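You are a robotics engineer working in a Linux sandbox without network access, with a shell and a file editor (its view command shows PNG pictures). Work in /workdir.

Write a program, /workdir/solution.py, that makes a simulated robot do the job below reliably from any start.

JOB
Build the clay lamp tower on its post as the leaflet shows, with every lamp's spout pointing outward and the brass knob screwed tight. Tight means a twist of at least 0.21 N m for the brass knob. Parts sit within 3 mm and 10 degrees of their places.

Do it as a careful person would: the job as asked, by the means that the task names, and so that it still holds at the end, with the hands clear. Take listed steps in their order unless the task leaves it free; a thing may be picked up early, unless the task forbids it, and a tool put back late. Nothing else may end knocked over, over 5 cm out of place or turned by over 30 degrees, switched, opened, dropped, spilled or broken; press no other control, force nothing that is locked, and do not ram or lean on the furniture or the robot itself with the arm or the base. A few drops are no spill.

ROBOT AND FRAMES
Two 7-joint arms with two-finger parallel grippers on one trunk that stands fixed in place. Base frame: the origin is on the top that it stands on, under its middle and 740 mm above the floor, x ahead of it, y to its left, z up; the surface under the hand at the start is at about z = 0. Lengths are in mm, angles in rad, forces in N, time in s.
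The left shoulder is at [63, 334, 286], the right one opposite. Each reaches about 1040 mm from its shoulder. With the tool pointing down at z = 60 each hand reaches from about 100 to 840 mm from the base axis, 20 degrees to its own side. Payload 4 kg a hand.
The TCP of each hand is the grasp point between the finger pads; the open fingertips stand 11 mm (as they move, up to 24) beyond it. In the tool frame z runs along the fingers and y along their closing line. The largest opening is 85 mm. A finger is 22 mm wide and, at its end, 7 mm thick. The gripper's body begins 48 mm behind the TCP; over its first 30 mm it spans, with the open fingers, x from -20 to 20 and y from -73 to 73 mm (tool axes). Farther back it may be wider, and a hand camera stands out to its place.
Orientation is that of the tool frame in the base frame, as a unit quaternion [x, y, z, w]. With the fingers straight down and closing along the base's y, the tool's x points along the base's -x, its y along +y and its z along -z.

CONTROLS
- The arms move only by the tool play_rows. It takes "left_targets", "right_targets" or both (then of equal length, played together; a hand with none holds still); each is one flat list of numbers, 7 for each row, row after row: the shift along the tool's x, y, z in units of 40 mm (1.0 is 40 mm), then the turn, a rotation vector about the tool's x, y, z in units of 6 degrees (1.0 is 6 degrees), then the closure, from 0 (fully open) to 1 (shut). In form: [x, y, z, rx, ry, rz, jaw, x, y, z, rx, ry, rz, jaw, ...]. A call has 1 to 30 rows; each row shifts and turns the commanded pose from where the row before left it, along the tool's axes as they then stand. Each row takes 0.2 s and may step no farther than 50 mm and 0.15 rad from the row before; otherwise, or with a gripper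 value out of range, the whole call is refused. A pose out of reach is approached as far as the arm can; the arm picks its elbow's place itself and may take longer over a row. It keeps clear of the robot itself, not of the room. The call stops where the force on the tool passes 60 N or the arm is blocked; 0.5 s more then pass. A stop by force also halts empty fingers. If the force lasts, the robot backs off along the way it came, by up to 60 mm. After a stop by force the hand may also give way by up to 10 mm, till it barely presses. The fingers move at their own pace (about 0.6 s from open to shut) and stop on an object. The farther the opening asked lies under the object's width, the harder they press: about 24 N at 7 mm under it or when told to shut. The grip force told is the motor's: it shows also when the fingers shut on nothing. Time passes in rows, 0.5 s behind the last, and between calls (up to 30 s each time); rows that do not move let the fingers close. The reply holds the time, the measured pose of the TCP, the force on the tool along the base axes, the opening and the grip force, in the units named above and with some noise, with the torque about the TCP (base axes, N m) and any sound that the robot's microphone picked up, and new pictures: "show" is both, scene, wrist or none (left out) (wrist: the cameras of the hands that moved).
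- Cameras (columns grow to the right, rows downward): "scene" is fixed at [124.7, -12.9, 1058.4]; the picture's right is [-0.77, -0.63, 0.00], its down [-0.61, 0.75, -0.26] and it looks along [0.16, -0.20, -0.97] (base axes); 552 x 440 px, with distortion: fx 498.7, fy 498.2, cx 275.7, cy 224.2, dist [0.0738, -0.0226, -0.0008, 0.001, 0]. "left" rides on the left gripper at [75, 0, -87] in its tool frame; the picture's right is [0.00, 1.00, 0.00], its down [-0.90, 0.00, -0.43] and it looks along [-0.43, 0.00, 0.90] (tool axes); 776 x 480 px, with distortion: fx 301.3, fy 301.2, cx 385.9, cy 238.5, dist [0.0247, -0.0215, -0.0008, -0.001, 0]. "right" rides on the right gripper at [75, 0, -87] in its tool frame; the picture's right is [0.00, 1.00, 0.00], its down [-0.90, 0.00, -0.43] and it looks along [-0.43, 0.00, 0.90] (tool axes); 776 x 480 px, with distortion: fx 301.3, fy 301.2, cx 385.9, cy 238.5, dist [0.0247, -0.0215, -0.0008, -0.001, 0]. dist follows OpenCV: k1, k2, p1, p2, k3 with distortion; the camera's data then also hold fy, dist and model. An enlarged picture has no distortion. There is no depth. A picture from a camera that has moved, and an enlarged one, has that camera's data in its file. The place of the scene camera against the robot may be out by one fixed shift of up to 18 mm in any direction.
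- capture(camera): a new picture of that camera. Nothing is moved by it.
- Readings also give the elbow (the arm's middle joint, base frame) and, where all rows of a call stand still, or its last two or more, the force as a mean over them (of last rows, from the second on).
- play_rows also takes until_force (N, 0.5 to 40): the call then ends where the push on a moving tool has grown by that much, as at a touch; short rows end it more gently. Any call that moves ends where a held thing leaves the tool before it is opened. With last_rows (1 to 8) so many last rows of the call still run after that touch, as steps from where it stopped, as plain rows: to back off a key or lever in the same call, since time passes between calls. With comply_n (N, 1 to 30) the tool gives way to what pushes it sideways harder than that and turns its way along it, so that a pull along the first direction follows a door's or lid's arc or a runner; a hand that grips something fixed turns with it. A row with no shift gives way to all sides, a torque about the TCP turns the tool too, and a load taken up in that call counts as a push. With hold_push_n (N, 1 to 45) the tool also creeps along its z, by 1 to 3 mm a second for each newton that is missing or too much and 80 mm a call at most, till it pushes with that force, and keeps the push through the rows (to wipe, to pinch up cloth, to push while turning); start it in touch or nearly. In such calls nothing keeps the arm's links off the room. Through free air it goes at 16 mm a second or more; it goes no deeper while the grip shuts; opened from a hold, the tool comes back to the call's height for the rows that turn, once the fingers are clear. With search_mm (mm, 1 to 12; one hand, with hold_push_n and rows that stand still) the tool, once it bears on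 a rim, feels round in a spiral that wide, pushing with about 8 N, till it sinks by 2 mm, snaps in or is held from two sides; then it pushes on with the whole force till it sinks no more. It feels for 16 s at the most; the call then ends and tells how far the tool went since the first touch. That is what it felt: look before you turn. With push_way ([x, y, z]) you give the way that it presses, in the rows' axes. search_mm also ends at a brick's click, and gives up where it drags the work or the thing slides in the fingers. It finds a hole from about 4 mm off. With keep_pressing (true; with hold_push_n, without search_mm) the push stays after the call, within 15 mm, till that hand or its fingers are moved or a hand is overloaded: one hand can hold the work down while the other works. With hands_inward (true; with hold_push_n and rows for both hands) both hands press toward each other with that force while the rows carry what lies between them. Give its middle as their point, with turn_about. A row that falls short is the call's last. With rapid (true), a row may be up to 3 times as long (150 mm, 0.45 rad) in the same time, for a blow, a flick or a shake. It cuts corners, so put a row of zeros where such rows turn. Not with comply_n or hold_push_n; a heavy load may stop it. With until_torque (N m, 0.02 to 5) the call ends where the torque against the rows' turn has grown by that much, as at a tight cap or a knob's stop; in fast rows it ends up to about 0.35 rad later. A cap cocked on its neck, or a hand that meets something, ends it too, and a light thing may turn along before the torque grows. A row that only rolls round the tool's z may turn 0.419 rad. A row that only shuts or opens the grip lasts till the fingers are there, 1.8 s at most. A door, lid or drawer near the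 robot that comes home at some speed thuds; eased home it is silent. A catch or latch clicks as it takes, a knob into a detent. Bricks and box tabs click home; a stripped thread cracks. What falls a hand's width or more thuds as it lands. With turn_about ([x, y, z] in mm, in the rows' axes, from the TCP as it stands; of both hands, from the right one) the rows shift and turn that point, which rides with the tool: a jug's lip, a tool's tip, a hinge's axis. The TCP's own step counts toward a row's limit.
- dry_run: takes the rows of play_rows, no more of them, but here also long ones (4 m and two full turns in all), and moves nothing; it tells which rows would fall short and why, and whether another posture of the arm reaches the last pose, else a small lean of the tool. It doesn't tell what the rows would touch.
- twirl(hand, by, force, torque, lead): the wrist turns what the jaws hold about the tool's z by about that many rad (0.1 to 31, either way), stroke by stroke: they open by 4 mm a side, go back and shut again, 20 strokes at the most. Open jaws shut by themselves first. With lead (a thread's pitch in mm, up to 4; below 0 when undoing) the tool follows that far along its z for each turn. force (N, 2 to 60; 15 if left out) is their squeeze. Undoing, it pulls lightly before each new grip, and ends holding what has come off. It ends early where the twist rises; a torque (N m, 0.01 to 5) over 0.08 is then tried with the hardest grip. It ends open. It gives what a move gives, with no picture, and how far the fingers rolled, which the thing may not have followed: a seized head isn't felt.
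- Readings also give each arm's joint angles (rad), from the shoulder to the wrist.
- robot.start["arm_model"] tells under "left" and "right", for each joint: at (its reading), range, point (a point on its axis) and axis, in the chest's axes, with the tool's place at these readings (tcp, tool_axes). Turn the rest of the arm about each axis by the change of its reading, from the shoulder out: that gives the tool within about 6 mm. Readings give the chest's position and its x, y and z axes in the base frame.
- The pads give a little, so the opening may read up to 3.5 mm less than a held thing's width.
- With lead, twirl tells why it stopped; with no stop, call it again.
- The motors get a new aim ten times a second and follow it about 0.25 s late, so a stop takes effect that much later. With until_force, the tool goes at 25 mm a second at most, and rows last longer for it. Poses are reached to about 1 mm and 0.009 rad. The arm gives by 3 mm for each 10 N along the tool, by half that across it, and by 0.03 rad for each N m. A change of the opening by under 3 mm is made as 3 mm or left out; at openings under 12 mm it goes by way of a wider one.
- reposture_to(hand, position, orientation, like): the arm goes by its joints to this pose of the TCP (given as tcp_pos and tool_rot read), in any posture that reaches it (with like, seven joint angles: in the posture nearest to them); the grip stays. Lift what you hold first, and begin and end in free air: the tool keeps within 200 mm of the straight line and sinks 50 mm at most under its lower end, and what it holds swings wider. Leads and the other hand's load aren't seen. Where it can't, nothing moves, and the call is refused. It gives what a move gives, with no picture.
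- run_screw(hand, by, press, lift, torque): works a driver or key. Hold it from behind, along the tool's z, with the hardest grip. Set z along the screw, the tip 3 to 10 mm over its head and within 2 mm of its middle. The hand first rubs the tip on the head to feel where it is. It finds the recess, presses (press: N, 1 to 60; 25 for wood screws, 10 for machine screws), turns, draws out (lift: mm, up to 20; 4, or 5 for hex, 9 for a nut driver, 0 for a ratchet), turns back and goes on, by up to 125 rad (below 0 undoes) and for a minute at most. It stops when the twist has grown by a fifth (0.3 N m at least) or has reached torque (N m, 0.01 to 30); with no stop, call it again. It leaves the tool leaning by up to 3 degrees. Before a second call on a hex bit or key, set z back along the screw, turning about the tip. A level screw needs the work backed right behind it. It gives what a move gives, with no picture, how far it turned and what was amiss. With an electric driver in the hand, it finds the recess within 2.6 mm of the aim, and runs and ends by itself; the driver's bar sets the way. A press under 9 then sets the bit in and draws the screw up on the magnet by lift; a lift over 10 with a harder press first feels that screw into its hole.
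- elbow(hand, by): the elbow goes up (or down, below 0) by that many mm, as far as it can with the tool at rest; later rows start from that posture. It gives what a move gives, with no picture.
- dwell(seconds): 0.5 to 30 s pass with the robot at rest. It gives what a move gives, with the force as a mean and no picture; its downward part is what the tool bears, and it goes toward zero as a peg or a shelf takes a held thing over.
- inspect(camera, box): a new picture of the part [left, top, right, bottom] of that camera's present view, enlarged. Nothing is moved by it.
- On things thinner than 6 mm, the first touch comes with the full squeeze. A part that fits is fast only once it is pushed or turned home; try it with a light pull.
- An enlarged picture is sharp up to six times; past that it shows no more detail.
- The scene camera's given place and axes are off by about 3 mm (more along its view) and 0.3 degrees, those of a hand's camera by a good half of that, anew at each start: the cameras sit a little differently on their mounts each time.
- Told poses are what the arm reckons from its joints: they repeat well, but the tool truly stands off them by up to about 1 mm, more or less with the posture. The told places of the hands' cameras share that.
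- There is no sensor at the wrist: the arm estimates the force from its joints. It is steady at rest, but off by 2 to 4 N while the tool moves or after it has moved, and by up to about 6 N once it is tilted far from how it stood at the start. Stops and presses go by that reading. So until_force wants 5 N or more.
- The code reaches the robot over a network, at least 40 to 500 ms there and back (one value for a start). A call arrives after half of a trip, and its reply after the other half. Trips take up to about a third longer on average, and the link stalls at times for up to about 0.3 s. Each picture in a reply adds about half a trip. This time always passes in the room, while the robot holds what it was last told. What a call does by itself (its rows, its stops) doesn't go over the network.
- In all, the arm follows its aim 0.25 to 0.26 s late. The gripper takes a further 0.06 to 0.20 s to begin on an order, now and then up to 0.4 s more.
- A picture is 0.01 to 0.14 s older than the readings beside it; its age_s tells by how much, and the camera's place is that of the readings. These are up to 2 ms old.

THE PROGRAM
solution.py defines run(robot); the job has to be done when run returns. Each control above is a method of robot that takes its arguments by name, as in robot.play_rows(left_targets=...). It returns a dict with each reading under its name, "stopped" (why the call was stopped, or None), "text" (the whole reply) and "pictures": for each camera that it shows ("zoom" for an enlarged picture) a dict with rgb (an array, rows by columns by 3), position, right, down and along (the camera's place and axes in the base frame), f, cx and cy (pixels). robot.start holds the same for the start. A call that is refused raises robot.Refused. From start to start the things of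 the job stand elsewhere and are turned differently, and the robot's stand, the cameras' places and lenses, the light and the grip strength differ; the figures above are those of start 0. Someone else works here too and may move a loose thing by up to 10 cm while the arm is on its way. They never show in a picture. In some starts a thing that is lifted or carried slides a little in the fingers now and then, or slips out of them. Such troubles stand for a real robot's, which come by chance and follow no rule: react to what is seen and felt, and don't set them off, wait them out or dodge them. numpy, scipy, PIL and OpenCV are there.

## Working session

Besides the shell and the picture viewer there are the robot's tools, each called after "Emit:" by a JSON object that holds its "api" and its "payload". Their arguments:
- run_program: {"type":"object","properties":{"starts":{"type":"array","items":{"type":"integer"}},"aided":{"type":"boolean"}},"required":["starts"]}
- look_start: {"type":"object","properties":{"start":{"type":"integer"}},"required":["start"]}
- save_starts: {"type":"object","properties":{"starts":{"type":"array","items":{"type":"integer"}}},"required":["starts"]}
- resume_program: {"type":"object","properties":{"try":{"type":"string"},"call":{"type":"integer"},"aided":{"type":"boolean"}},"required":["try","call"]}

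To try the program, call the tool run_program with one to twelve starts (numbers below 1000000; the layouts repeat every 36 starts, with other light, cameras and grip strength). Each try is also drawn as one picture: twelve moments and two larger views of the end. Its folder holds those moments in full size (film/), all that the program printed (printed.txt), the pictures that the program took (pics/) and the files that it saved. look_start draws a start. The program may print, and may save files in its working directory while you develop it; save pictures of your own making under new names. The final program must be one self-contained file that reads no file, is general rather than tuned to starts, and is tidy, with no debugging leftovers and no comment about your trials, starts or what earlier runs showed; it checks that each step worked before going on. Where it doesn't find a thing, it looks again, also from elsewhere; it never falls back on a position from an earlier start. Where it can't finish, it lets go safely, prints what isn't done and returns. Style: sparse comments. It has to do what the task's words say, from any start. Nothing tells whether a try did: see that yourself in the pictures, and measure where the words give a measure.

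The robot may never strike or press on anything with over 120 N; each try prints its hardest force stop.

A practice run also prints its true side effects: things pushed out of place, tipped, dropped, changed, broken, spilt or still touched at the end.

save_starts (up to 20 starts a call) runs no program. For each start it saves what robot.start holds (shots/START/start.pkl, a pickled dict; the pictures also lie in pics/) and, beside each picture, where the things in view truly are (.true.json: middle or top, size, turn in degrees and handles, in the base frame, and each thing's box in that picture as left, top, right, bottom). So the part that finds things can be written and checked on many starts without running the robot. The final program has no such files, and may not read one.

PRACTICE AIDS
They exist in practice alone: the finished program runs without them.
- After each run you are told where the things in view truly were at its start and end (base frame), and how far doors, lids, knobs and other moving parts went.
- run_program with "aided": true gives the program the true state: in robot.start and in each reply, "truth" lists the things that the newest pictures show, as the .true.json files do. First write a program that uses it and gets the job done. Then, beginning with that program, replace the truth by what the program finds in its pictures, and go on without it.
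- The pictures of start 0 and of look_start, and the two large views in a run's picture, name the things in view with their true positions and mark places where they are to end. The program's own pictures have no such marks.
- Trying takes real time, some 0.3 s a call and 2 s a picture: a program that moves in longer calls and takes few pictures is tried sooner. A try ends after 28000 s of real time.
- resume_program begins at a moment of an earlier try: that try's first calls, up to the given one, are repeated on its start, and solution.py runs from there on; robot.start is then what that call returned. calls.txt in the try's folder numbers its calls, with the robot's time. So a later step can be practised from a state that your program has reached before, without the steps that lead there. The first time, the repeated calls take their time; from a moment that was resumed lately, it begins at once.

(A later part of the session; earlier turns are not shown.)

```bash
cd /workdir && sed -n 520,1000p solution.py
```

```text
        value = lambda name: np.array(reply[f"{self.hand}_{name}"], float)
        self.at = pose(value("tcp_pos"), Rotation.from_quat(value("tool_rot")).as_matrix())
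        self.joints, self.force, self.torque = value("joint angles"), value("wrist_force"), value("torque")
        self.opening, self.squeeze = float(value("opening")), float(value("finger_force"))
        if getattr(self, "held", None):
            self.held.pose = self.at @ self.grip
        return reply

    def forward(self, joints):
        """Tool poses, joint axes and joint points for a batch of joint angles."""
        angle = (joints - self.rest)[:, :, None, None]
        turns = np.eye(3) + np.sin(angle) * self.skew + (1 - np.cos(angle)) * (self.skew @ self.skew)
        links = pose(self.points - (turns @ self.points[:, :, None])[..., 0], turns)
        for i in range(1, 7):
            links[:, i] = links[:, i - 1] @ links[:, i]
        axes = (links[..., :3, :3] @ self.axes[:, :, None])[..., 0]
        points = (links[..., :3, :3] @ self.points[:, :, None])[..., 0] + links[..., :3, 3]
        return links[:, 6] @ self.tool, axes, points

    def follow(self, joints, paths):
        """Joint angles, joint points and misses along a batch of paths, by least joint motion.

        Where the wrist rolls to its stop, the other joints make up for a little more."""
        joints = np.broadcast_to(joints, (len(paths), 7))
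        tool, axes, points = self.forward(joints)
        angles, places, misses, excess = [], [], [], 0
        for goal in np.swapaxes(paths, 0, 1):
            beyond = np.zeros(len(paths))
            for _ in range(2):
                jacobian = np.concatenate([np.cross(axes, tool[:, None, :3, 3] - points) / 1000, axes], 2)
                jacobian[beyond != 0, 6] = 0
                twist = np.cross(tool[:, :3, :3], goal[:, :3, :3], axis=1).sum(2) / 2
                error = np.concatenate([(goal[:, :3, 3] - tool[:, :3, 3]) / 1000, twist], 1)
                normal = np.swapaxes(jacobian, 1, 2) @ jacobian + 1e-5 * np.eye(6)
                joints = joints + np.clip((jacobian @ np.linalg.solve(normal, error[..., None]))[..., 0], -0.4, 0.4)
                beyond = joints[:, 6] - np.clip(joints[:, 6], *self.limits[6])
                joints[:, 6] -= beyond
                excess = excess + np.abs(beyond)
                tool, axes, points = self.forward(joints)
            angles.append(joints)
            places.append(points)
            misses.append(apart(tool, goal) + 7 * excess)
        return np.stack(angles, 1), np.stack(places, 1), np.stack(misses, 1)

    def swing(self, a, b, long_way, count):
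        """A way through free air: the wrist goes round the arm's base while the tool turns about the vertical."""
        share = np.linspace(0, 1, count + 1)[1:]
        ends = [f[..., :2, 3] - WRIST * f[..., :2, 2] - self.base for f in (a, b)]
        reach = [np.linalg.norm(e, axis=-1)[..., None] for e in ends]
        bearing = [np.arctan2(e[..., 1], e[..., 0])[..., None] for e in ends]
        roll = heading(b[..., :3, :3] @ np.swapaxes(a[..., :3, :3], -1, -2))
        unrolled = pose(b[..., :3, 3], spin(-roll) @ b[..., :3, :3])
        roll = roll - 2 * np.pi * np.sign(roll) * long_way
        path = between(a, unrolled, count)
        path[..., :3, :3] = spin(roll[..., None] * share) @ path[..., :3, :3]
        radius, angle = (v[0] + share * (v[1] - v[0]) for v in (reach, bearing))
        wrist = self.base + radius[..., None] * np.stack([np.cos(angle), np.sin(angle)], -1)
        path[..., :2, 3] = wrist + WRIST * path[..., :2, 2]
        return path

    def rows(self, path):
        path = np.concatenate([self.aim[None], path])
        steps = np.linalg.inv(path[:-1]) @ path[1:]
        closure = np.full(len(steps), np.clip(1 - self.jaw / FULL_OPENING, 0, 1))
        return np.column_stack([steps[:, :3, 3] / 40, turn_of(steps[:, :3, :3]) / rad(6), closure])

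    def paced(self, path, step):
        """The path cut into rows of at most `step` mm. No joint may turn fast, or the arm swings its elbow to relieve it."""
        path = np.concatenate([self.aim[None], np.reshape(path, (-1, 4, 4))])
        path = spaced(path, np.maximum(apart(path[:-1], path[1:]) / step, turned(path[:-1], path[1:]) / 0.14))
        rates = np.abs(np.diff(self.follow(self.joints, path[None])[0][0], axis=0)).max(1)
        return spaced(path, np.maximum(rates / 0.13, 0.999))[1:]

    def play(self, path, **options):
        """Plays one row for each pose of the path; tells whether all of them ran."""
        for first in range(0, len(path), 30):
            part = path[first:first + 30]
            reply = self.read(self.robot.play_rows(**{f"{self.hand}_targets": self.rows(part).ravel().tolist()}, **options))
            if reply["stopped"]:
                self.aim = self.at
                return False
            self.aim = part[-1]
        return True

    def move(self, path, step=40.0, **options):
        """Follows the path from where the tool really is, which makes up for what it fell short before."""
        self.aim = self.at
        rows = self.paced(path, step)
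        return self.play(rows if options else np.concatenate([rows, rows[-1:]]), **options)

    def go(self, path, step=40.0):
        if not self.move(path, step) or apart(self.at, self.aim) > 6:
            self.fail()
        self.trail += list(np.reshape(path, (-1, 4, 4))) if self.held else []

    def fail(self):
        lost = self.held and not self.holds()
        raise Trouble(f"the {self.held.kind.name} slipped from the fingers" if lost else f"the {self.hand} arm did not get where it was sent")

    def rise(self, height, step=25.0):
        """Goes straight up, or on a slant where the arm can't."""
        for slope in (0, 0.2, -0.2, 0.4, -0.4, 0.7, -0.7, 1.2):
            way = height - self.at[2, 3]
            goal = shifted(self.at, way * np.r_[slope * unit(self.at[:2, 3] - self.base), 1])
            if way > 5 and (not slope or self.can_follow(between(self.at, goal, 30))) and not self.move(goal, step):
                self.fail()
        if self.at[2, 3] < height - 6:
            self.fail()

    def lift(self):
        self.rise(self.at[2, 3] + 25, 8)
        self.rise(HOVER)
        self.trail = [self.at]

    def retrace(self):
        """Goes back, up high, the way that it has come with its load."""
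        self.go(hovering(np.array(self.trail[::-1])))
        self.trail = [self.at]

    def raise_elbow(self):
        """Brings the arm back into an upright plane, unless that would take the elbow to the wall."""
        shoulder, elbow, wrist = self.forward(self.joints[None])[2][0, [1, 3, 5]]
        axis = unit(wrist - shoulder)
        centre = shoulder + axis * ((elbow - shoulder) @ axis)
        top = centre + np.linalg.norm(elbow - centre) * unit(UP - axis * axis[2])
        if top[2] > elbow[2] + 3 and top[1] > min(self.wall + ELBOW + 10, elbow[1]):
            self.read(self.robot.elbow(hand=self.hand, by=200))
            self.aim = self.at

    def reposture(self, goal, like):
        self.read(self.robot.reposture_to(hand=self.hand, position=goal[:3, 3].tolist(), like=[float(angle) for angle in like],
                                          orientation=Rotation.from_matrix(goal[:3, :3]).as_quat().tolist()))
        self.aim = self.at

    def unwind(self):
        """With the upper arm upright, the first and third joints wind up against each other and later throw the elbow aside."""
        first, second, third = self.joints[:3]
        if abs(third) > 0.3 and abs(second) < 0.3:
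            with suppress(self.robot.Refused):
                self.reposture(self.at, [wrap(first - third), second * np.cos(third), 0, *self.joints[3:]])

    def set_jaw(self, opening):
        if opening != self.jaw:
            self.jaw = opening
            self.play(self.aim[None])

    def holds(self):
        return self.held is not None and self.opening > self.held.kind.width - 5 and self.squeeze > 5

    def feel_for_hole(self):
        """Presses the held part down and lets it feel round; tells how far it went."""
        self.aim = before = self.at
        self.play(np.array([before] * 3), hold_push_n=7, search_mm=4, push_way=(-before[2, :3]).tolist())
        self.aim = self.at
        return (self.at - before)[:3, 3]

    def can_follow(self, path):
        self.aim = self.at
        path = path[np.unique(np.linspace(0, len(path) - 1, 30).round().astype(int))]
        return "would fall short" not in self.robot.dry_run(**{f"{self.hand}_targets": self.rows(path).ravel().tolist()})["text"]

    def picture(self):
        return self.robot.capture(camera=self.hand)["pictures"][self.hand]

    def view(self, thing=None):
        """A whole picture, or an enlarged one of a thing. What is held counts as part of the hand."""
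        view = View(self.camera, self.picture() if thing is None else self.enlarged(thing), self.opening)
        if self.held and self.held is not thing:
            view.hidden |= view.cover(self.held.pieces)
        return view

    def enlarged(self, thing):
        local = apply(np.linalg.inv(self.at @ self.mount), thing.pieces.reshape(-1, 3))
        pixels = local[:, :2] / np.maximum(local[:, 2:], 20) * self.camera.focal + self.camera.centre
        size, margin = self.camera.size, 14 * self.camera.focal / max(local[:, 2].mean(), 20)
        half = size / 2 * np.clip(((np.ptp(pixels, axis=0) + 2 * margin) / size).max(), 0.25, 1)
        middle = np.clip((pixels.min(0) + pixels.max(0)) / 2, half, size - half)
        box = np.r_[middle - half, middle + half].round().astype(int).tolist()
        return self.robot.inspect(camera=self.hand, box=box)["pictures"]["zoom"]


# ---------------------------------------------------------------- the table

CELL, CORNER = 2.0, np.array([-200.0, -900.0])
CELLS = np.stack(np.meshgrid(np.arange(550), np.arange(900), indexing="ij"), -1) * CELL + CORNER
CLUTTER, LEAFLET, LEAFLET_SLOPE, FENCE, WALL = 100.0, 275.0, 1.65, 232.0, 1500.0


def cells(points):
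    index = np.clip((points[..., :2] - CORNER) / CELL + 0.5, 0, np.array(CELLS.shape[:2]) - 1).astype(np.int32)
    return index[..., 0], index[..., 1]


def disc(radius):
    return cv2.getStructuringElement(cv2.MORPH_ELLIPSE, (2 * round(radius / CELL) + 1,) * 2)


def stamp(heights, pieces):
    """The height map raised to the tops of convex pieces."""
    drawn = np.zeros(CELLS.shape[:2], np.float32)
    for piece in sorted(pieces, key=lambda piece: piece[:, 2].max()):
        cv2.fillConvexPoly(drawn, cv2.convexHull(np.column_stack(cells(piece)[::-1])), float(piece[:, 2].max()))
    return np.maximum(heights, drawn)


def mosaic(sights, height):
    """The mean of what the views show on a level plane; 0 where none does."""
    plane = np.dstack([CELLS, np.full(CELLS.shape[:2], height)])
    layers = np.array([sample(shown, view.project(plane)[0]) for view, shown in sights])
    return np.nansum(layers, 0) / np.maximum(np.isfinite(layers).sum(0), 1, dtype=np.float32)


def patches(mask, close, least):
    """The cell centres of each connected patch that covers at least so many square mm."""
    mask = cv2.morphologyEx(cv2.morphologyEx(mask.astype(np.uint8), cv2.MORPH_OPEN, disc(6)), cv2.MORPH_CLOSE, disc(close))
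    count, labels, stats, _ = cv2.connectedComponentsWithStats(mask)
    return [CELLS[labels == i].astype(np.float32) for i in range(1, count) if stats[i, 4] * CELL ** 2 > least]


def spots(kind, seen, count):
    """Where the part's footprint matches the mosaic best: point and heading."""
    bearings = np.arange(0, kind.period, rad(7.5)) if 0 < kind.period < np.pi else [0.0]
    half, scores = int(np.abs(kind.pieces[..., :2]).max() * 1.1 / CELL) + 12, []
    for bearing in bearings:
        inside = (stamp(0, apply(pose([*CELLS[half, half], 1], spin(bearing)), kind.pieces)) > 0)[:2 * half + 1, :2 * half + 1]
        inside = inside.astype(np.float32)
        around = cv2.dilate(inside, disc(16)) - cv2.dilate(inside, disc(6))
        scores.append(cv2.filter2D(seen, -1, inside / inside.sum() - around / around.sum()))
    score, found = np.max(scores, 0), []
    while len(found) < count and score.max() > 0.25:
        cell = np.unravel_index(score.argmax(), score.shape)
        found.append((CELLS[cell], bearings[np.argmax([layer[cell] for layer in scores])]))
        cv2.circle(score, (int(cell[1]), int(cell[0])), int(30 / CELL), 0, -1)
    return found


class Table:
    """What stands where."""

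    def __init__(self):
        self.things = []
        self.level = self.ground = np.zeros(CELLS.shape[:2], np.float32)
        self.wall, self.mishaps = -np.inf, []

    def all(self, kind):
        return [thing for thing in self.things if thing.kind is kind]

    def pieces(self, without=None):
        return [piece for thing in self.things if thing is not without for piece in thing.pieces]

    def sights(self, thing, views, held=None):
        """The thing's colour in each view, unknown where something nearer or of the same colour is."""
        others = [(other.kind.colours & thing.kind.colours, piece) for other in self.things
                  if other not in (held, *thing.parts) for piece in other.pieces]
        range_of = lambda view, point: np.linalg.norm(point - view.frame[:3, 3])
        return [(view, view.showing(thing.kind.colours, [piece for alike, piece in others if alike or
                                                         range_of(view, piece.mean(0)) < range_of(view, thing.middle)]))
                for view in views]

    def gauge(self, thing):
        """A function that tells how far the part would float above what it can rest on, and whether anything props it."""
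        lowest, highest = cv2.erode(self.level, disc(6)), cv2.dilate(stamp(self.level, self.pieces(thing)), disc(6))

        def support(frame):
            points, gap = apply(frame, thing.kind.pieces.reshape(-1, 3)), frame[2, 3] - self.level[cells(frame[:3, 3])]
            low, high = points[:, 2] - lowest[cells(points)], points[:, 2] - highest[cells(points)]
            if tilt(frame) > 0.01 or abs(gap) > 5:
                gap = min(low.min(), 0) + max(high.min(), 0)
            return gap, (low - high)[high < 2].any()

        return support

    def find(self, views):
        """Looks for all the parts that are not accounted for, on the table and then higher up on the tower."""
        for group in ([FOOT], TIERS, [SHORT_BEAD, TALL_BEAD], [RED_LAMP], [YELLOW_LAMP, KNOB]):
            ledges = [thing.pose[2, 3] + 30 for thing in self.things if thing.placed and thing.kind in (FOOT, *TIERS)]
            for height in [20] + ledges + [POST_TOP + 12] * bool(ledges):
                missing = {kind: max(STEPS.count(kind), 1) - len(self.all(kind)) for kind in group}
                for thing in self.candidates(missing, views, height) if any(missing.values()) else ():
                    if missing[thing.kind] and all(np.linalg.norm(other.middle - thing.middle) > 28 for other in self.things):
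                        missing[thing.kind] -= 1
                        self.things += [thing] + [Thing(POST, thing.pose)] * (thing.kind is FOOT)
                        self.things[-1].placed = thing.placed = thing.kind is FOOT
        for kind in TIERS:
            if self.all(FOOT) and not self.all(kind):
                self.find_fallen(kind, views)

    def find_fallen(self, kind, views, step=6):
        """Looks for a tier that lies aslant: it fills the space where the views agree on clay that no other part explains."""
        grid = np.moveaxis(np.indices((140, 210, 70)), 0, -1) * step + np.r_[self.all(FOOT)[0].pose[:2, 3] - [440, 630], -102]
        sights = [(view, view.showing(kind.colours, self.pieces())) for view in views]
        votes = sum(np.nan_to_num(3 * sample(shown, view.project(grid)[0]) - 2) for view, shown in sights)
        votes = np.where(grid[..., 2] < 0, -4, np.clip(votes, -4, 4))
        inner = np.pad(np.ones(np.array(votes.shape) - 34, bool), 17)
        hubs = np.argsort(-ndimage.gaussian_filter(np.maximum(votes, 0), 8) * (votes >= 0) * inner, axis=None)[:3000]
        votes = (votes + ndimage.maximum_filter(votes, 3)).ravel()
        rings = (kind.seats[:, None] + 14 * ring_of(4)).reshape(-1, 2)
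        plate = np.concatenate([rings, 0.35 * kind.seats, 0.6 * kind.seats])
        points = np.r_[np.column_stack([plate, np.full(len(plate), RING_TOP / 2)]), [[0, 0, 28]] * 2] - kind.middle
        found = []
        for axes in Rotation.random(6000, random_state=0).as_matrix():
            score = votes[hubs[:, None] + (points @ axes.T / step).round().astype(int) @ (np.array(inner.strides))].sum(1)
            found.append((score.max(), pose(grid.reshape(-1, 3)[hubs[score.argmax()]] - axes @ kind.middle[0], axes)))
        starts = np.array([frame for _, frame in sorted(found, key=lambda entry: -entry[0])[:10]])
        near = sorted(sights, key=lambda sight: -self.how_well(sight, starts[0, :3, 3]))[:5]
        poses, misfit, seen = fit(kind, starts, near, FREE, (14, 12, 10, 8, 6, 4, 3, 3))
        frame, misfit, seen = best_of(poses, misfit + (seen < 0.7 * seen.max()), seen)
        if misfit < 1.7 and seen > 60:
            self.things.append(Thing(kind, frame))

    def candidates(self, missing, views, height):
        """What looks like a missing part with its middle at about that height, the likeliest first."""
        colours = next(iter(missing)).colours
        known = [piece for thing in self.things if thing.kind.colours == colours for piece in thing.pieces]
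        sights = [(view, view.showing(colours, known)) for view in views]
        seen, found = mosaic(sights, height), []
        if height > 20:
            seen[np.linalg.norm(CELLS - self.all(FOOT)[0].pose[:2, 3], axis=-1) > 150] = 0
        for kind in (kind for kind in missing if missing[kind]):
            for point, bearing in spots(kind, seen, sum(missing.values()) + 2):
                near = sorted(sights, key=lambda sight: -self.how_well(sight, np.r_[point, height]))[:4]
                frame, misfit, count = locate(kind, np.r_[point, height - 12 + kind.height / 2], spin(bearing), near)
                thing = Thing(kind, frame)
                if misfit < 1.7 + kind.gloss and count >= 24 and -35 < thing.pieces[..., 2].min() - height < 10:
                    found.append((misfit, thing))
        return [thing for _, thing in sorted(found, key=lambda entry: entry[0])]

    def move_tower(self, part, frame):
        """Shifts and turns all that is built so that one part of it comes to stand at `frame`."""
        motion = pose([*frame[:2, 3], part.pose[2, 3]], frame[:3, :3]) @ np.linalg.inv(part.pose)
        for thing in self.things:
            if thing.placed:
                thing.pose = motion @ thing.pose

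    def find_tower(self, views):
        """Finds what is built so far, in case it has been moved."""
        tower = joined([thing for thing in self.things if thing.placed and thing.kind is not POST])
        sights = [(view, view.showing(tower.kind.colours)) for view in views]
        near = sorted(sights, key=lambda sight: -self.how_well(sight, tower.middle))[:3]
        frame, misfit, _ = best_of(*fit(tower.kind, tower.pose, near, ON_LEVEL))
        for point, _ in spots(FOOT, mosaic(sights, 20), 2) if misfit > 1.3 else ():
            starts = pose([*point, 0], spin(np.arange(20) * np.pi / 10))
            found = best_of(*fit(tower.kind, starts, near, ON_LEVEL, (24, 18, 12, 8, 6, 4, 3)))
            if found[1] < misfit - 0.2:
                frame, misfit, _ = found
        self.move_tower(tower, frame)

    def seems_gone(self, thing, views):
        """Whether a part that was in its place looks as if it had been knocked out of it."""
        near = sorted(self.sights(thing, views), key=lambda sight: -self.how_well(sight, thing.middle))[:5]
        frame, misfit, seen = refit(thing, near, NEARLY_LEVEL + NEARLY_STILL * np.eye(6)[5])
        return seen > 15 and (misfit > 1.8 or apart(frame, thing.pose) > 7 or turned(frame, thing.pose) > rad(15))

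    @staticmethod
    def how_well(sight, point):
        view, shown = sight
        around = point + 20 * np.column_stack([ring_of(8), np.zeros(8)])
        return np.isfinite(sample(shown, view.project(around)[0])).mean() - np.linalg.norm(point - view.frame[:3, 3]) / 1000

    def chart(self, views):
        """Maps the boards, the leaflet and whatever else is not bare table, and fences off the walls ahead and to the right."""
        covers = [view.cover(self.pieces()) for view in views]
        plane = lambda image, height: mosaic([(view, np.where(view.hidden, np.float32(np.nan), image(view, cover)))
                                              for view, cover in zip(views, covers)], height)
        boards = [cv2.minAreaRect(patch) for patch in patches(plane(lambda v, c: v.colours["wood"], BOARD) > 0.5, 12, 20000)]
        self.level = stamp(0, [np.column_stack([cv2.boxPoints(box), np.full(4, BOARD)]) for box in boards if max(box[1]) < 330])
        bare = plane(lambda v, c: np.maximum(np.maximum(v.colours["table"], v.colours["wood"]), c), 4) > 0.25
        self.ground = np.maximum(self.level, CLUTTER * cv2.morphologyEx((~bare).astype(np.float32), cv2.MORPH_OPEN, disc(10)))
        leaflet = np.zeros(CELLS.shape[:2], bool)
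        tint, near = mosaic([(view, view.tint) for view in views], 0), cv2.dilate(self.level, disc(110)) > 0
        paper = tint < np.median(tint[near & (self.level == 0)]) - 0.04
        for patch in patches(paper & (CELLS[..., 0] > np.median(CELLS[near, 0])), 16, 15000):
            leaflet[cells(patch)] = near[cells(patch)].any()
        behind = np.maximum.accumulate(leaflet, 0)
        self.ground = np.maximum(self.ground, np.minimum(behind * (10 + behind.cumsum(0) * CELL * LEAFLET_SLOPE), LEAFLET)).astype(np.float32)
        if self.level.any():
            low, high = CELLS[self.level > 0].min(0), CELLS[self.level > 0].max(0)
            self.wall = low[1] - FENCE
            self.ground[(CELLS[..., 1] < self.wall) | (CELLS[..., 0] > high[0] + FENCE)] = WALL


# ---------------------------------------------------------------- planning

PLAY, SPOUT, TOPPLES = 14.0, 8.0, rad(46)
AZIMUTHS = np.arange(24) * np.pi / 12
LEANS = rad([-65, -50, -35, -18, 0, 18, 35, 48, 56, 63, 71, 80, 90, 105, 125, 145])


def boxes(step, *spans):
    """Points on the faces of boxes (x, y, z ranges), mirrored in y."""
    points = []
    for span in spans:
        grid = np.stack(np.meshgrid(*[np.linspace(a, b, int(np.ceil((b - a) / step)) + 1) for a, b in span]), -1).reshape(-1, 3)
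        points.append(grid[((grid == grid.min(0)) | (grid == grid.max(0))).any(1)])
    points = np.concatenate(points)
    return np.concatenate([points, points[points[:, 1] > 0] * [1, -1, 1]]).astype(np.float32)


def hand_shape(width):
    """Points on the fingers and on the rest of the hand, as it opens round a part of that width."""
    half, tip = width / 2, fingertip(width)
    out = half + PLAY / 2
    fingers = boxes(5, ((-7.5, 7.5), (half, out + 7), (tip - 1, tip)), ((-11, 11), (half, out + 7), (tip - 38, tip - 3)),
                    ((-8, 8), (out + 7, out + 14), (tip - 42, tip - 7)))
    body = boxes(13, ((-18, 18), (half, out + 33), (-55, tip - 43)), ((-20, 20), (0, 62 + out / 3.3), (-98, -48)),
                 ((-55, -32), (0, 22), (-122, -85)), ((-37, 97), (0, 21), (-117, -100)), ((63, 97), (0, 21), (-100, -84)),
                 ((35, 80), (0, 47), (-175, -133)))
    tube = [np.column_stack([(38 if z > -160 else 47) * ring_of(20), np.full(20, z)]) for z in np.arange(-100, -340, -15)]
    return fingers, np.concatenate([body] + tube).astype(np.float32)


def length_of(kind):
    return kind.width + SPOUT if kind in LAMPS else kind.height


def grips_of(kind, lengthwise=False):
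    """Tool poses in the part's frame (by azimuth, lean and place on the pads) and what speaks against each.

    A part is taken across, or lengthwise where nothing else will do."""
    if lengthwise and not kind.period:
        azimuth, roll, depth = np.meshgrid(AZIMUTHS, [0, np.pi], [6.0, 9.0], indexing="ij")
        axes = spin(azimuth) @ turn([np.pi / 2, 0, 0]) @ spin(roll)
        return pose(kind.middle - axes[..., 2] * (fingertip(kind.height) - depth)[..., None], axes), 0.06 * (13 - depth)
    low, high = kind.band
    azimuth, lean, height, depth = (grid.reshape(len(AZIMUTHS), len(LEANS), -1) for grid in np.meshgrid(
        AZIMUTHS, LEANS, np.linspace(max(low, high - 14), high + 2, 6), [4.0, 8.0, 12.0, 18.0], indexing="ij"))
    axes, tip = tool_axes(azimuth, lean), fingertip(length_of(kind) if lengthwise else kind.width)
    tools = pose(height[..., None] * UP - axes[..., 2] * (tip - depth)[..., None], axes)
    band = apply(np.linalg.inv(tools), np.outer(np.arange(low, high + 0.1, 0.5), UP))
    touch = ((np.abs(band[..., 0]) < 9.5) & (np.abs(band[..., 2] - tip + 18) < 16)).sum(-1) / 2
    cost = np.where(touch < 5, np.inf, 0.25 * np.maximum(12 - touch, 0)) + 0.06 * np.maximum(13 - depth, 0) + 2 * (depth < 6)
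    if kind.period > np.pi:
        askew = np.abs(wrap(azimuth, np.pi))
        cost += np.where((askew > rad(50)) == lengthwise, askew ** 2, np.inf)
    elif kind.period:
        cost[apply(tools, np.concatenate(hand_shape(kind.width))[::3])[..., 2].min(-1) < RING_TOP + 2.5] = np.inf
    return shifted(tools, [SPOUT / 2 * lengthwise, 0, 0]), cost


class Room:
    """The space that one arm may use: over all that stands on the table, and under the other arm. `slack` widens it."""

    def __init__(self, table, arm, other, without, slack):
        self.slack, self.mishaps = slack, table.mishaps
        self.load = apply(arm.grip, arm.held.kind.points) if arm.held else None
        columns = [solid((0, 50), (WALL, 50))] + [solid((0, 50, *a.base), (335, 50, *a.base)) for a in (arm, other)]
        chain = [*other.forward(other.joints[None])[2][0, [1, 3, 5]], other.at[:3, 3]]
        links = [solid((WALL - z + radius, radius, x, y)) for a, b, radius in zip(chain, chain[1:], (65, 60, 110))
                 for x, y, z in np.linspace(a, b, 12)]
        limits = np.dstack([stamp(table.ground, table.pieces(without) + columns), stamp(0, links)])
        self.maps = {distance: cv2.dilate(limits, disc(distance)) for distance in (0, 2, 6, 8, 16)}
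        self.maps[45] = cv2.dilate(cv2.dilate(self.maps[16], disc(15)), disc(14))

    def clearance(self, points, *distances):
        index, height = cells(points), points[..., 2]
        limits = [self.maps[distance][index] for distance in distances]
        return [np.minimum(height - limit[..., 0], WALL - limit[..., 1] - height).min(-1) for limit in limits]

    def crowding(self, tools, shape):
        """For each tool pose: 0 with room to spare, more where it is tight or went wrong before, infinite at a touch."""
        cost = np.zeros(len(tools))
        for first in range(0, len(tools), 500):
            part = tools[first:first + 500].astype(np.float32)
            fingers, wider = self.clearance(apply(part, shape[0]), 2 - self.slack, 6)
            body, widest = self.clearance(apply(part, shape[1]), 8 - self.slack, 16)
            touch = (fingers < 1.8 - self.slack) | (body < 4 - self.slack)
            cost[first:first + 500] = np.where(touch, np.inf, ramp(wider, 4.5, 1.5) + ramp(widest, 14, 2))
        for mishap in self.mishaps:
            cost += 3 * (apart(tools, mishap) < 25) * (np.abs(tools[:, :3, 1] @ mishap[:3, 1]) * (tools[:, :3, 2] @ mishap[:3, 2]) > 0.92)
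        return cost

    def clear(self, path, joint_points, shape, load=None):
        """Whether the forearm and the hand keep clear on the way and, while up high, the load as well."""
        forearm = joint_points[:, [3]] + np.linspace(0, 1, 8)[:, None] * (joint_points[:, [5]] - joint_points[:, [3]])
        dense = np.concatenate([path[:1], between(path[:-1], path[1:], 3).reshape(-1, 4, 4)])
        load = self.load if load is None else load
        if load is not None:
            hits = self.clearance(apply(dense, load), 8 - self.slack)[0] < 4
            if hits[dense[:, 2, 3] > HOVER - 5].any() and not hits[0]:
                return False
        return self.clearance(forearm, 45)[0].min() > 50 and np.isfinite(self.crowding(dense, shape)).all()
```

```bash
cd /workdir && sed -n 1000,1350p solution.py
```

```text
        return self.clearance(forearm, 45)[0].min() > 50 and np.isfinite(self.crowding(dense, shape)).all()


def awkward(arm, tools):
    """A quick guess at how badly the poses suit the arm."""
    wrist = tools[..., :3, 3] - WRIST * tools[..., :3, 2] - arm.points[1]
    facing = (unit(tools[..., :2, 0] + tools[..., :2, 2]) * unit(wrist[..., :2])).sum(-1)
    far = np.maximum(np.linalg.norm(wrist, axis=-1), np.linalg.norm(wrist + (hovering(tools) - tools)[..., :3, 3], axis=-1))
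    near = np.linalg.norm(wrist, axis=-1)
    return np.where((near < 250) | (far > 728), np.inf, 0.35 * (1 - facing) + ramp(near, 330, 250) + ramp(far, 640, 730))


def strain(arm, joints, paths):
    """Plays the paths through: their cost, the joint angles and the joints' places."""
    angles, places, misses = arm.follow(joints, paths)
    margin = np.minimum(angles - arm.limits[:, 0], arm.limits[:, 1] - angles)
    cost = 3 * np.maximum(0.3 - margin.min(1), 0).sum(-1) + 0.06 * np.abs(np.diff(angles, axis=1)).sum((1, 2))
    wound = ramp(np.abs(wrap(angles[..., 2], np.pi)), 0.7, 1.3) * ramp(np.abs(angles[..., 1]), 0.5, 0.3)
    at_stop = margin[:, 1:, 6].min(1) < 0.03
    elbow = places[:, :, 3, 1] - arm.wall - ELBOW - 40 * wound
    elbow[at_stop, 1:] -= 70
    cost += ramp(np.abs(angles[..., 5]).min(1), 0.3, 0.05) + 1.5 * ramp(elbow.min(1), 60, 0) + 4 * at_stop
    fails = (margin[:, 1:, :6].min((1, 2)) < 0.03) | (misses.max(1) > 3) | (elbow.min(1) < np.minimum(elbow[:, 0], 0))
    return np.where(fails, np.inf, cost), angles, places


class Routes:
    """For each goal the better of the two ways round: up, across, and straight down onto it."""

    ACROSS, DOWN = 18, 4

    def __init__(self, arm, joints, starts, goals):
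        starts, over = np.broadcast_to(hovering(starts), goals.shape), hovering(goals)
        paths = np.concatenate([np.concatenate([starts[:, None], arm.swing(starts, over, long_way, self.ACROSS - 1),
                                                between(over, goals, self.DOWN)], 1) for long_way in (0, 1)])
        cost, angles, places = strain(arm, np.tile(np.broadcast_to(joints, (len(goals), 7)), (2, 1)), paths)
        best = cost.reshape(2, -1).argmin(0) * len(goals) + np.arange(len(goals))
        self.cost, self.paths, self.places, self.joints = cost[best], paths[best], places[best], angles[best, self.ACROSS - 1]

    def clear(self, index, room, shape, load=None):
        return room.clear(self.paths[index], self.places[index], shape, load)


def slant(tools):
    """The cost of a leaning hand, above all with the camera underneath or fingers that do not close level."""
    cost = 0.8 * (1 + tools[..., 2, 2]) + 3 * tools[..., 2, 1] ** 2 + 2.5 * np.minimum(tools[..., 2, 0], 0) ** 2
    return np.where(tools[..., 2, 2] > 0.05, np.inf, cost)


Plan = namedtuple("Plan", "cost arm grip width path direct")


def plan_reach(arm, room, goals, width, cost=0.0):
    """The best of the tool poses: its index, the way to over it and the cost."""
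    shape = hand_shape(width)
    cost = cost + slant(goals) + np.minimum(awkward(arm, goals), 5) + room.crowding(goals, shape)
    index = np.argsort(cost)[:min(120, np.isfinite(cost).sum())]
    if len(index):
        routes = Routes(arm, arm.joints, arm.at, goals[index])
        cost = cost[index] + routes.cost
        for i in np.argsort(cost)[:min(40, np.isfinite(cost).sum())]:
            if routes.clear(i, room, shape) and arm.can_follow(routes.paths[i]):
                return index[i], routes.paths[i, :Routes.ACROSS], cost[i]


def plan_fetch(arms, rooms, thing, targets, active):
    """The best arm, grip and way over the part, such that it can then be brought to one of the targets."""
    shape, (grips, cost) = hand_shape(thing.kind.width), grips_of(thing.kind)
    picks = thing.pose @ grips
    places = targets[:, None, None, None] @ grips
    options = []
    for arm, room in zip(arms, rooms):
        at_pick = cost + slant(picks) + awkward(arm, picks)
        at_pick[np.isfinite(at_pick)] += room.crowding(picks[np.isfinite(at_pick)], shape)
        total = at_pick + slant(places) + awkward(arm, places)
        total[np.isfinite(total)] += room.crowding(places[np.isfinite(total)], shape)
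        best = np.argsort(total.min(-1), axis=None)[:160]
        index = np.unravel_index(best[np.isfinite(total.min(-1).flat[best])], total.shape[:-1])
        index += (total.argmin(-1)[index],)
        if len(index[0]):
            there = Routes(arm, arm.joints, arm.at, picks[index[1:]])
            onward = Routes(arm, there.joints, picks[index[1:]], places[index])
            total = total[index] + there.cost + onward.cost + 0.3 * (arm is not active)
            options += [(total[i], arm, room, there, onward, i, grips[index[1:]][i]) for i in np.flatnonzero(np.isfinite(total))]
    for total, arm, room, there, onward, i, grip in sorted(options, key=lambda option: option[0])[:60]:
        load = apply(np.linalg.inv(grip), thing.kind.points)
        if there.clear(i, room, shape) and onward.clear(i, room, shape, load) and arm.can_follow(there.paths[i]):
            return Plan(total, arm, grip, thing.kind.width, there.paths[i, :Routes.ACROSS], True)


def ways_down(kind, grips, width):
    """For each grip the tool poses that set the part down on the origin, and their cost: upright is best."""
    upright = [grips] if kind.flip is None else [grips, kind.flip @ grips]
    leaning = [np.broadcast_to(frame, grips.shape) for frame in pose(axes=tool_axes(0.0, LEANS[LEANS < rad(85)]))]
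    tools = np.stack(upright + leaning, 1)
    parts = tools @ np.linalg.inv(grips)[:, None]
    under = apply(parts, kind.middle)[..., 0, :]
    under[..., 2] = apply(parts, kind.points)[..., 2].min(-1)
    tools, lean = shifted(tools, -under), tilt(parts) if kind.flip is None else np.abs(wrap(tilt(parts), np.pi))
    scrapes = apply(tools, np.concatenate(hand_shape(width))[::3])[..., 2].min(-1) < 1
    return tools, np.where(scrapes | (lean > kind.rests[-1] + 0.3), np.inf, 2 * (lean > 0.02) + 2 * lean + 4 * (lean > TOPPLES))


def plan_shift(arms, rooms, thing, active):
    """The best arm, grip and way over the part, only to set it down again where it is easier to take."""
    kind, plans = thing.kind, []
    for lengthwise in range(1 + (length_of(kind) > kind.width)):
        for arm, room in zip(arms, rooms):
            width, (grips, cost) = (length_of(kind) if lengthwise else kind.width) - 2 * room.slack, grips_of(kind, lengthwise)
            picks = thing.pose @ grips
            usable, crowding = np.isfinite(cost + slant(picks) + awkward(arm, picks)), np.zeros(cost.shape)
            crowding[usable] = room.crowding(picks[usable], hand_shape(width))
            usable &= np.isfinite(crowding)
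            if usable.any():
                tools, rest = ways_down(kind, grips[usable], width)
                cost[usable] += (rest + slant(tools)).min(1) + 0.3 * (arm is not active)
                overall = np.where(usable, cost + crowding, np.inf)
                cost += 3 * (overall > overall.min(-1, keepdims=True))
                found = plan_reach(arm, room, picks[usable], width, cost[usable])
                plans += [Plan(found[2], arm, grips[usable][found[0]], width, found[1], False)] if found else []
    return min(plans, key=lambda plan: plan.cost, default=None)


# ---------------------------------------------------------------- the job

HIGH, STAND_OFF, KNOB_REST, SEATED, ASKEW = 325.0, 70.0, 183.0, 3.5, rad(7)
GUARD, TWIST, PITCH, ATTEMPTS = 9.0, 0.32, 1.0, 7
KNOB_GRIP = 5.5 + fingertip(KNOB.width)
OFFSETS = np.array([(x, y, z) for x in range(-200, 201, 50) for y in range(-200, 201, 50) for z in (0, 50) if np.hypot(x, y) < 230], float)


class Job:
    def __init__(self, robot):
        self.robot, self.table = robot, Table()
        self.arms = [Arm(robot, hand) for hand in ("left", "right")]
        self.active, self.centre = None, (self.arms[0].at[:2, 3] + self.arms[1].at[:2, 3]) / 2
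        self.stack, self.done, self.tried, self.post_heading, self.jammed = FOOT.height, [], [], 0.0, False
        self.attempt, self.random = 0, np.random.default_rng(0)
        self.setbacks = Trouble, robot.Refused, ValueError, cv2.error

    def other(self, arm):
        return self.arms[arm is self.arms[0]]

    def room(self, arm, without=None, slack=0):
        """With a part in hand the room is a little wider, so that a plan once begun still fits."""
        return Room(self.table, arm, self.other(arm), without or arm.held, 2 if arm.held else slack)

    def todo(self):
        steps = list(STEPS)
        for thing in self.done:
            steps.remove(thing.kind)
        return steps

    # ------------------------------------------------------------ looking

    def post_at(self, arm, ahead, aside):
        """A pose high over the work, with the hand straight down and the camera ahead."""
        point = np.array([np.clip(self.centre[0], 300, 400) + ahead, self.centre[1] + arm.side * aside]) - arm.base
        least = 340 if arm.base[1] - arm.wall < 200 else 220
        return pose([*(arm.base + unit(point) * np.clip(np.linalg.norm(point), least, 570)), HIGH], tool_axes(0.0))

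    def cross(self, arm, goal):
        """Takes an empty hand up and over to a high pose."""
        arm.rise(HOVER)
        for height in (HIGH, HIGH, 295, HOVER):
            routes = Routes(arm, arm.joints, shifted(arm.at, UP * (height - arm.at[2, 3])), goal[None])
            path = routes.paths[0, :Routes.ACROSS]
            if np.isfinite(routes.cost[0]) and arm.can_follow(path):
                return arm.go(path)
            arm.raise_elbow()
        arm.move(shifted(arm.at, UP * (HIGH - arm.at[2, 3])), 25)
        arm.reposture(goal, [0, 0.3, 0, 1.6, 0, 1.2, 0])

    def park(self, arm, far=False):
        aside = max(470, 520 - self.centre[1]) if arm.side > 0 else 520 if far else 470
        goal = self.post_at(arm, 230 if far else -80, aside)
        if apart(arm.at, goal) > 10:
            self.cross(arm, goal)
            arm.raise_elbow()
            arm.unwind()

    def begin(self):
        """Turns the cameras to the work and finds its middle."""
        for arm in self.arms:
            arm.rise(HIGH)
        for arm in self.arms:
            arm.pictures = [self.robot.start["pictures"][arm.hand], arm.picture()]
            self.cross(arm, pose([400, arm.at[1, 3], HIGH], tool_axes(0.0)))
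            arm.raise_elbow()
            arm.pictures.append(arm.picture())
            arm.camera = Camera(arm.pictures, arm.mount)
        views = [View(arm.camera, picture) for arm in self.arms for picture in arm.pictures[1:]]
        for self.centre, _ in spots(FOOT, mosaic([(view, view.showing(FOOT.colours)) for view in views], 15), 1):
            self.arms[1].wall = self.centre[1] - 610

    def survey(self, shift=0.0):
        """Pictures the whole table and finds every loose part anew."""
        for arm in sorted(self.arms, key=lambda arm: -arm.side * (arm.at[1, 3] - self.centre[1])):
            arm.set_jaw(FULL_OPENING)
            self.park(arm)
        views = []
        for arm in self.arms:
            pictures = []
            for ahead, aside in ((130, 390), (130, 110), (-80, 110), (-80, 390)):
                self.cross(arm, self.post_at(arm, ahead + shift, aside - abs(shift)))
                pictures.append(arm.picture())
            if not self.table.things:
                arm.camera = Camera(arm.pictures + pictures, arm.mount)
            views += [View(arm.camera, picture) for picture in pictures]
            self.park(arm)
        self.active, self.table.things = None, [thing for thing in self.table.things if thing.placed and self.done]
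        if self.done:
            self.table.find_tower(views)
            for lamp in [thing for thing in self.done if thing.kind in LAMPS and self.table.seems_gone(thing, views)]:
                self.done.remove(lamp)
                lamp.placed = False
        self.table.find(views)
        self.table.chart(views)
        self.arms[1].wall = self.table.wall
        if not self.table.all(FOOT):
            raise Trouble("the foot was not found")

    def study(self, arm, thing, count):
        """Enlarged views of a thing from places near the hand where neither the fingers, their load nor a shoulder hide it.

        After trouble the places are varied."""
        wide, room, start, views = arm.view(), self.room(arm), arm.at, []
        rim, bare = wide.outline(thing.kind, thing.pose[None])
        score = np.nan_to_num(sample((~wide.hidden).astype(np.float32), wide.project(rim[bare] - OFFSETS[:, None])[0])).mean(1)
        sight = thing.middle - wide.frame[:3, 3] - OFFSETS
        facing = thing.pose[:3, 2] * np.sign(thing.pose[2, 2]) if thing.kind in LAMPS else UP
        score -= np.linalg.norm(OFFSETS * [1, 1, 3], axis=1) / 2000 + 0.6 * (1 + unit(sight) @ facing)
        line = thing.middle[:2] - np.linspace(0.4, 1, 5)[:, None, None] * sight[:, :2]
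        score -= sum(ramp(np.linalg.norm(line - other.base, axis=-1).min(0), 90, 60) for other in self.arms)
        score += 0.07 * self.attempt * self.random.random(len(OFFSETS))
        goals, shape = shifted(np.broadcast_to(start, (len(OFFSETS), 4, 4)), OFFSETS), hand_shape(arm.jaw - PLAY)
        for _ in range(count):
            paths = between(arm.at, goals, 6)
            cost, _, places = strain(arm, arm.joints, paths)
            for i in np.argsort(0.1 * cost - score)[:np.isfinite(cost).sum()]:
                if room.clear(paths[i], places[i], shape) and arm.can_follow(paths[i]):
                    arm.go(goals[i])
                    score += np.minimum(np.linalg.norm((OFFSETS - OFFSETS[i])[:, :2], axis=1), 150) / 400
                    break
            views.append(arm.view(thing))
        return views

    def look_down(self, point, distances):
        """Brings either camera over the point, or short of it by one of the distances."""
        goals = pose([0, 0, HOVER], tool_axes(AZIMUTHS, 0.3))
        goals[:, :2, 3] = point[:2] - (goals @ self.arms[0].mount)[:, :2, 3]
        goals = np.concatenate([shifted(goals, -distance * unit(goals[:, :3, 0] * [1, 1, 0])) for distance in distances])
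        return self.reach(goals, FULL_OPENING - PLAY)[0]

    def examine(self, thing):
        """Finds out closely how a loose part lies."""
        views = self.study(self.look_down(thing.middle, (0, 120)), thing, 2)
        sights = self.table.sights(thing, views)
        thing.pose, misfit, seen = locate(thing.kind, thing.middle, thing.pose[:3, :3], sights, self.table.gauge(thing))
        if misfit > 1.2 or seen < 20:
            raise Trouble(f"the {thing.kind.name} is not where it was")

    def confirm(self, arm, thing):
        """Makes sure that the part still lies before the fingers; gives the view and the pose that it shows."""
        view = arm.view(thing)
        frame, misfit, seen = refit(thing, self.table.sights(thing, [view]), NEARLY_STILL, reaches=(8, 6, 4, 3),
                                    axes=thing.pose[:3, :3] if thing.kind in LAMPS else np.eye(3))
        if seen > 8 and (misfit > 1.9 + thing.kind.gloss or apart(frame, thing.pose) > (4 if turned(frame, thing.pose) < ASKEW else 8)):
            raise Trouble(f"the {thing.kind.name} has been moved")
        return view, frame

    def follow(self, arm):
        """Finds out how the part sits in the fingers by now; tells whether that could be seen."""
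        thing = arm.held
        if not arm.holds():
            raise Trouble(f"the {thing.kind.name} is not in the fingers")
        view = arm.view(thing)
        frame, match = arm.imprint.follow(view, thing.pose)
        if match > 0.35:
            arm.grip, thing.pose = np.linalg.inv(arm.at) @ frame, frame
        return match > 0.35

    # ------------------------------------------------------------ the tower

    @property
    def top(self):
        """The highest part of the tower that stands out enough to be measured."""
        return [thing for thing in self.table.all(FOOT) + self.done if thing.kind in (FOOT, *TIERS)][-1]

    @property
    def post(self):
        return self.table.all(POST)[0]

    def measure_tower(self, arm, count):
        """Finds the tower closely by its top part and the lamps on that."""
        top = joined([self.top] + [lamp for lamp in self.done if lamp.kind in LAMPS and lamp.pose[2, 3] > self.top.pose[2, 3]])
        for _ in range(2):
            views = self.study(arm, top, count)
            frame, misfit, seen = best_of(*fit(top.kind, top.pose, self.table.sights(top, views, arm.held), ON_LEVEL))
            # Past a load, little shows of the foot: that counts for less than what was seen before.
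            if arm.held and self.top.kind is FOOT and seen >= 10 and misfit <= 1.3 and apart(frame, top.pose) < 5:
                return self.table.move_tower(top, shifted(top.pose, 0.35 * (frame - top.pose)[:3, 3]))
            if seen >= 20 and misfit <= 1.3:
                return self.table.move_tower(top, frame)
        if seen >= 20 or not arm.held or apart(frame, top.pose) > 8:
            raise Trouble("the tower is not where it was")

    def measure_post(self):
        """Finds the heading of the square post from straight above."""
        arm = self.look_down(self.post.middle, (0,))
        self.measure_tower(arm, 1)
        goal = shifted(arm.at, (self.post.pose - arm.at @ arm.mount @ pose(arm.camera.offset))[:3, 3] * [1, 1, 0])
        arm.go([goal, shifted(goal, UP * (235 - goal[2, 3]))])
        view = arm.view(self.post)
        square, clearness = view.square_near(self.post.pose[:3, 3] + UP * POST_TOP, 9)
        if clearness < 1.3:
            raise Trouble("the post's square was not made out")
        self.post_heading = heading(square)

    def seats(self, kind):
        """All the poses in which the part would be in its place."""
        if kind in LAMPS:
            tier = self.table.all(TIERS[LAMPS.index(kind)])[0]
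            rings = tier.pose @ pose([[*seat, RING_TOP - PEG] for seat in tier.kind.seats], spin(np.arctan2(*tier.kind.seats.T[::-1])))
            return np.array([ring for ring in rings if all(apart(ring, thing.pose) > 25 for thing in self.done if thing.kind is kind)])
        bearings = self.post_heading + np.arange(4) * np.pi / 2 if kind in TIERS else np.arange(12) * np.pi / 6
        seats = pose([*self.post.pose[:2, 3], KNOB_REST if kind is KNOB else self.stack], spin(bearings))
        return seats if kind.flip is None else np.concatenate([seats, seats @ kind.flip])

    def accept(self, thing):
        """Counts the part as built in if it sits in one of its places."""
        seats = self.seats(thing.kind)
        seat, frame = seats[apart(seats, thing.pose).argmin()], thing.kind.plain(thing.pose)
        askew = abs(wrap(heading(frame) - heading(seat))) if thing.kind in LAMPS else 0
        if apart(frame, seat) < 4 and max(askew, tilt(frame)) < ASKEW:
            thing.pose, thing.placed = pose(seat[:3, 3], spin(heading(frame))), True
            self.done.append(thing)
            self.stack += thing.kind.height * (thing.kind not in LAMPS)
        return thing.placed

    def verify(self, arm, thing):
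        """Looks at a part that has just been let go. A bead, which does not show against the clay, was felt going home."""
        if thing.kind.flip is None:
            views = self.study(arm, thing, 1)
            frame, misfit, seen = refit(thing, self.table.sights(thing, views), NEARLY_LEVEL)
            if misfit > 1.2:
                return False
            thing.pose = frame
        return self.accept(thing)

    # ------------------------------------------------------------ handling
```

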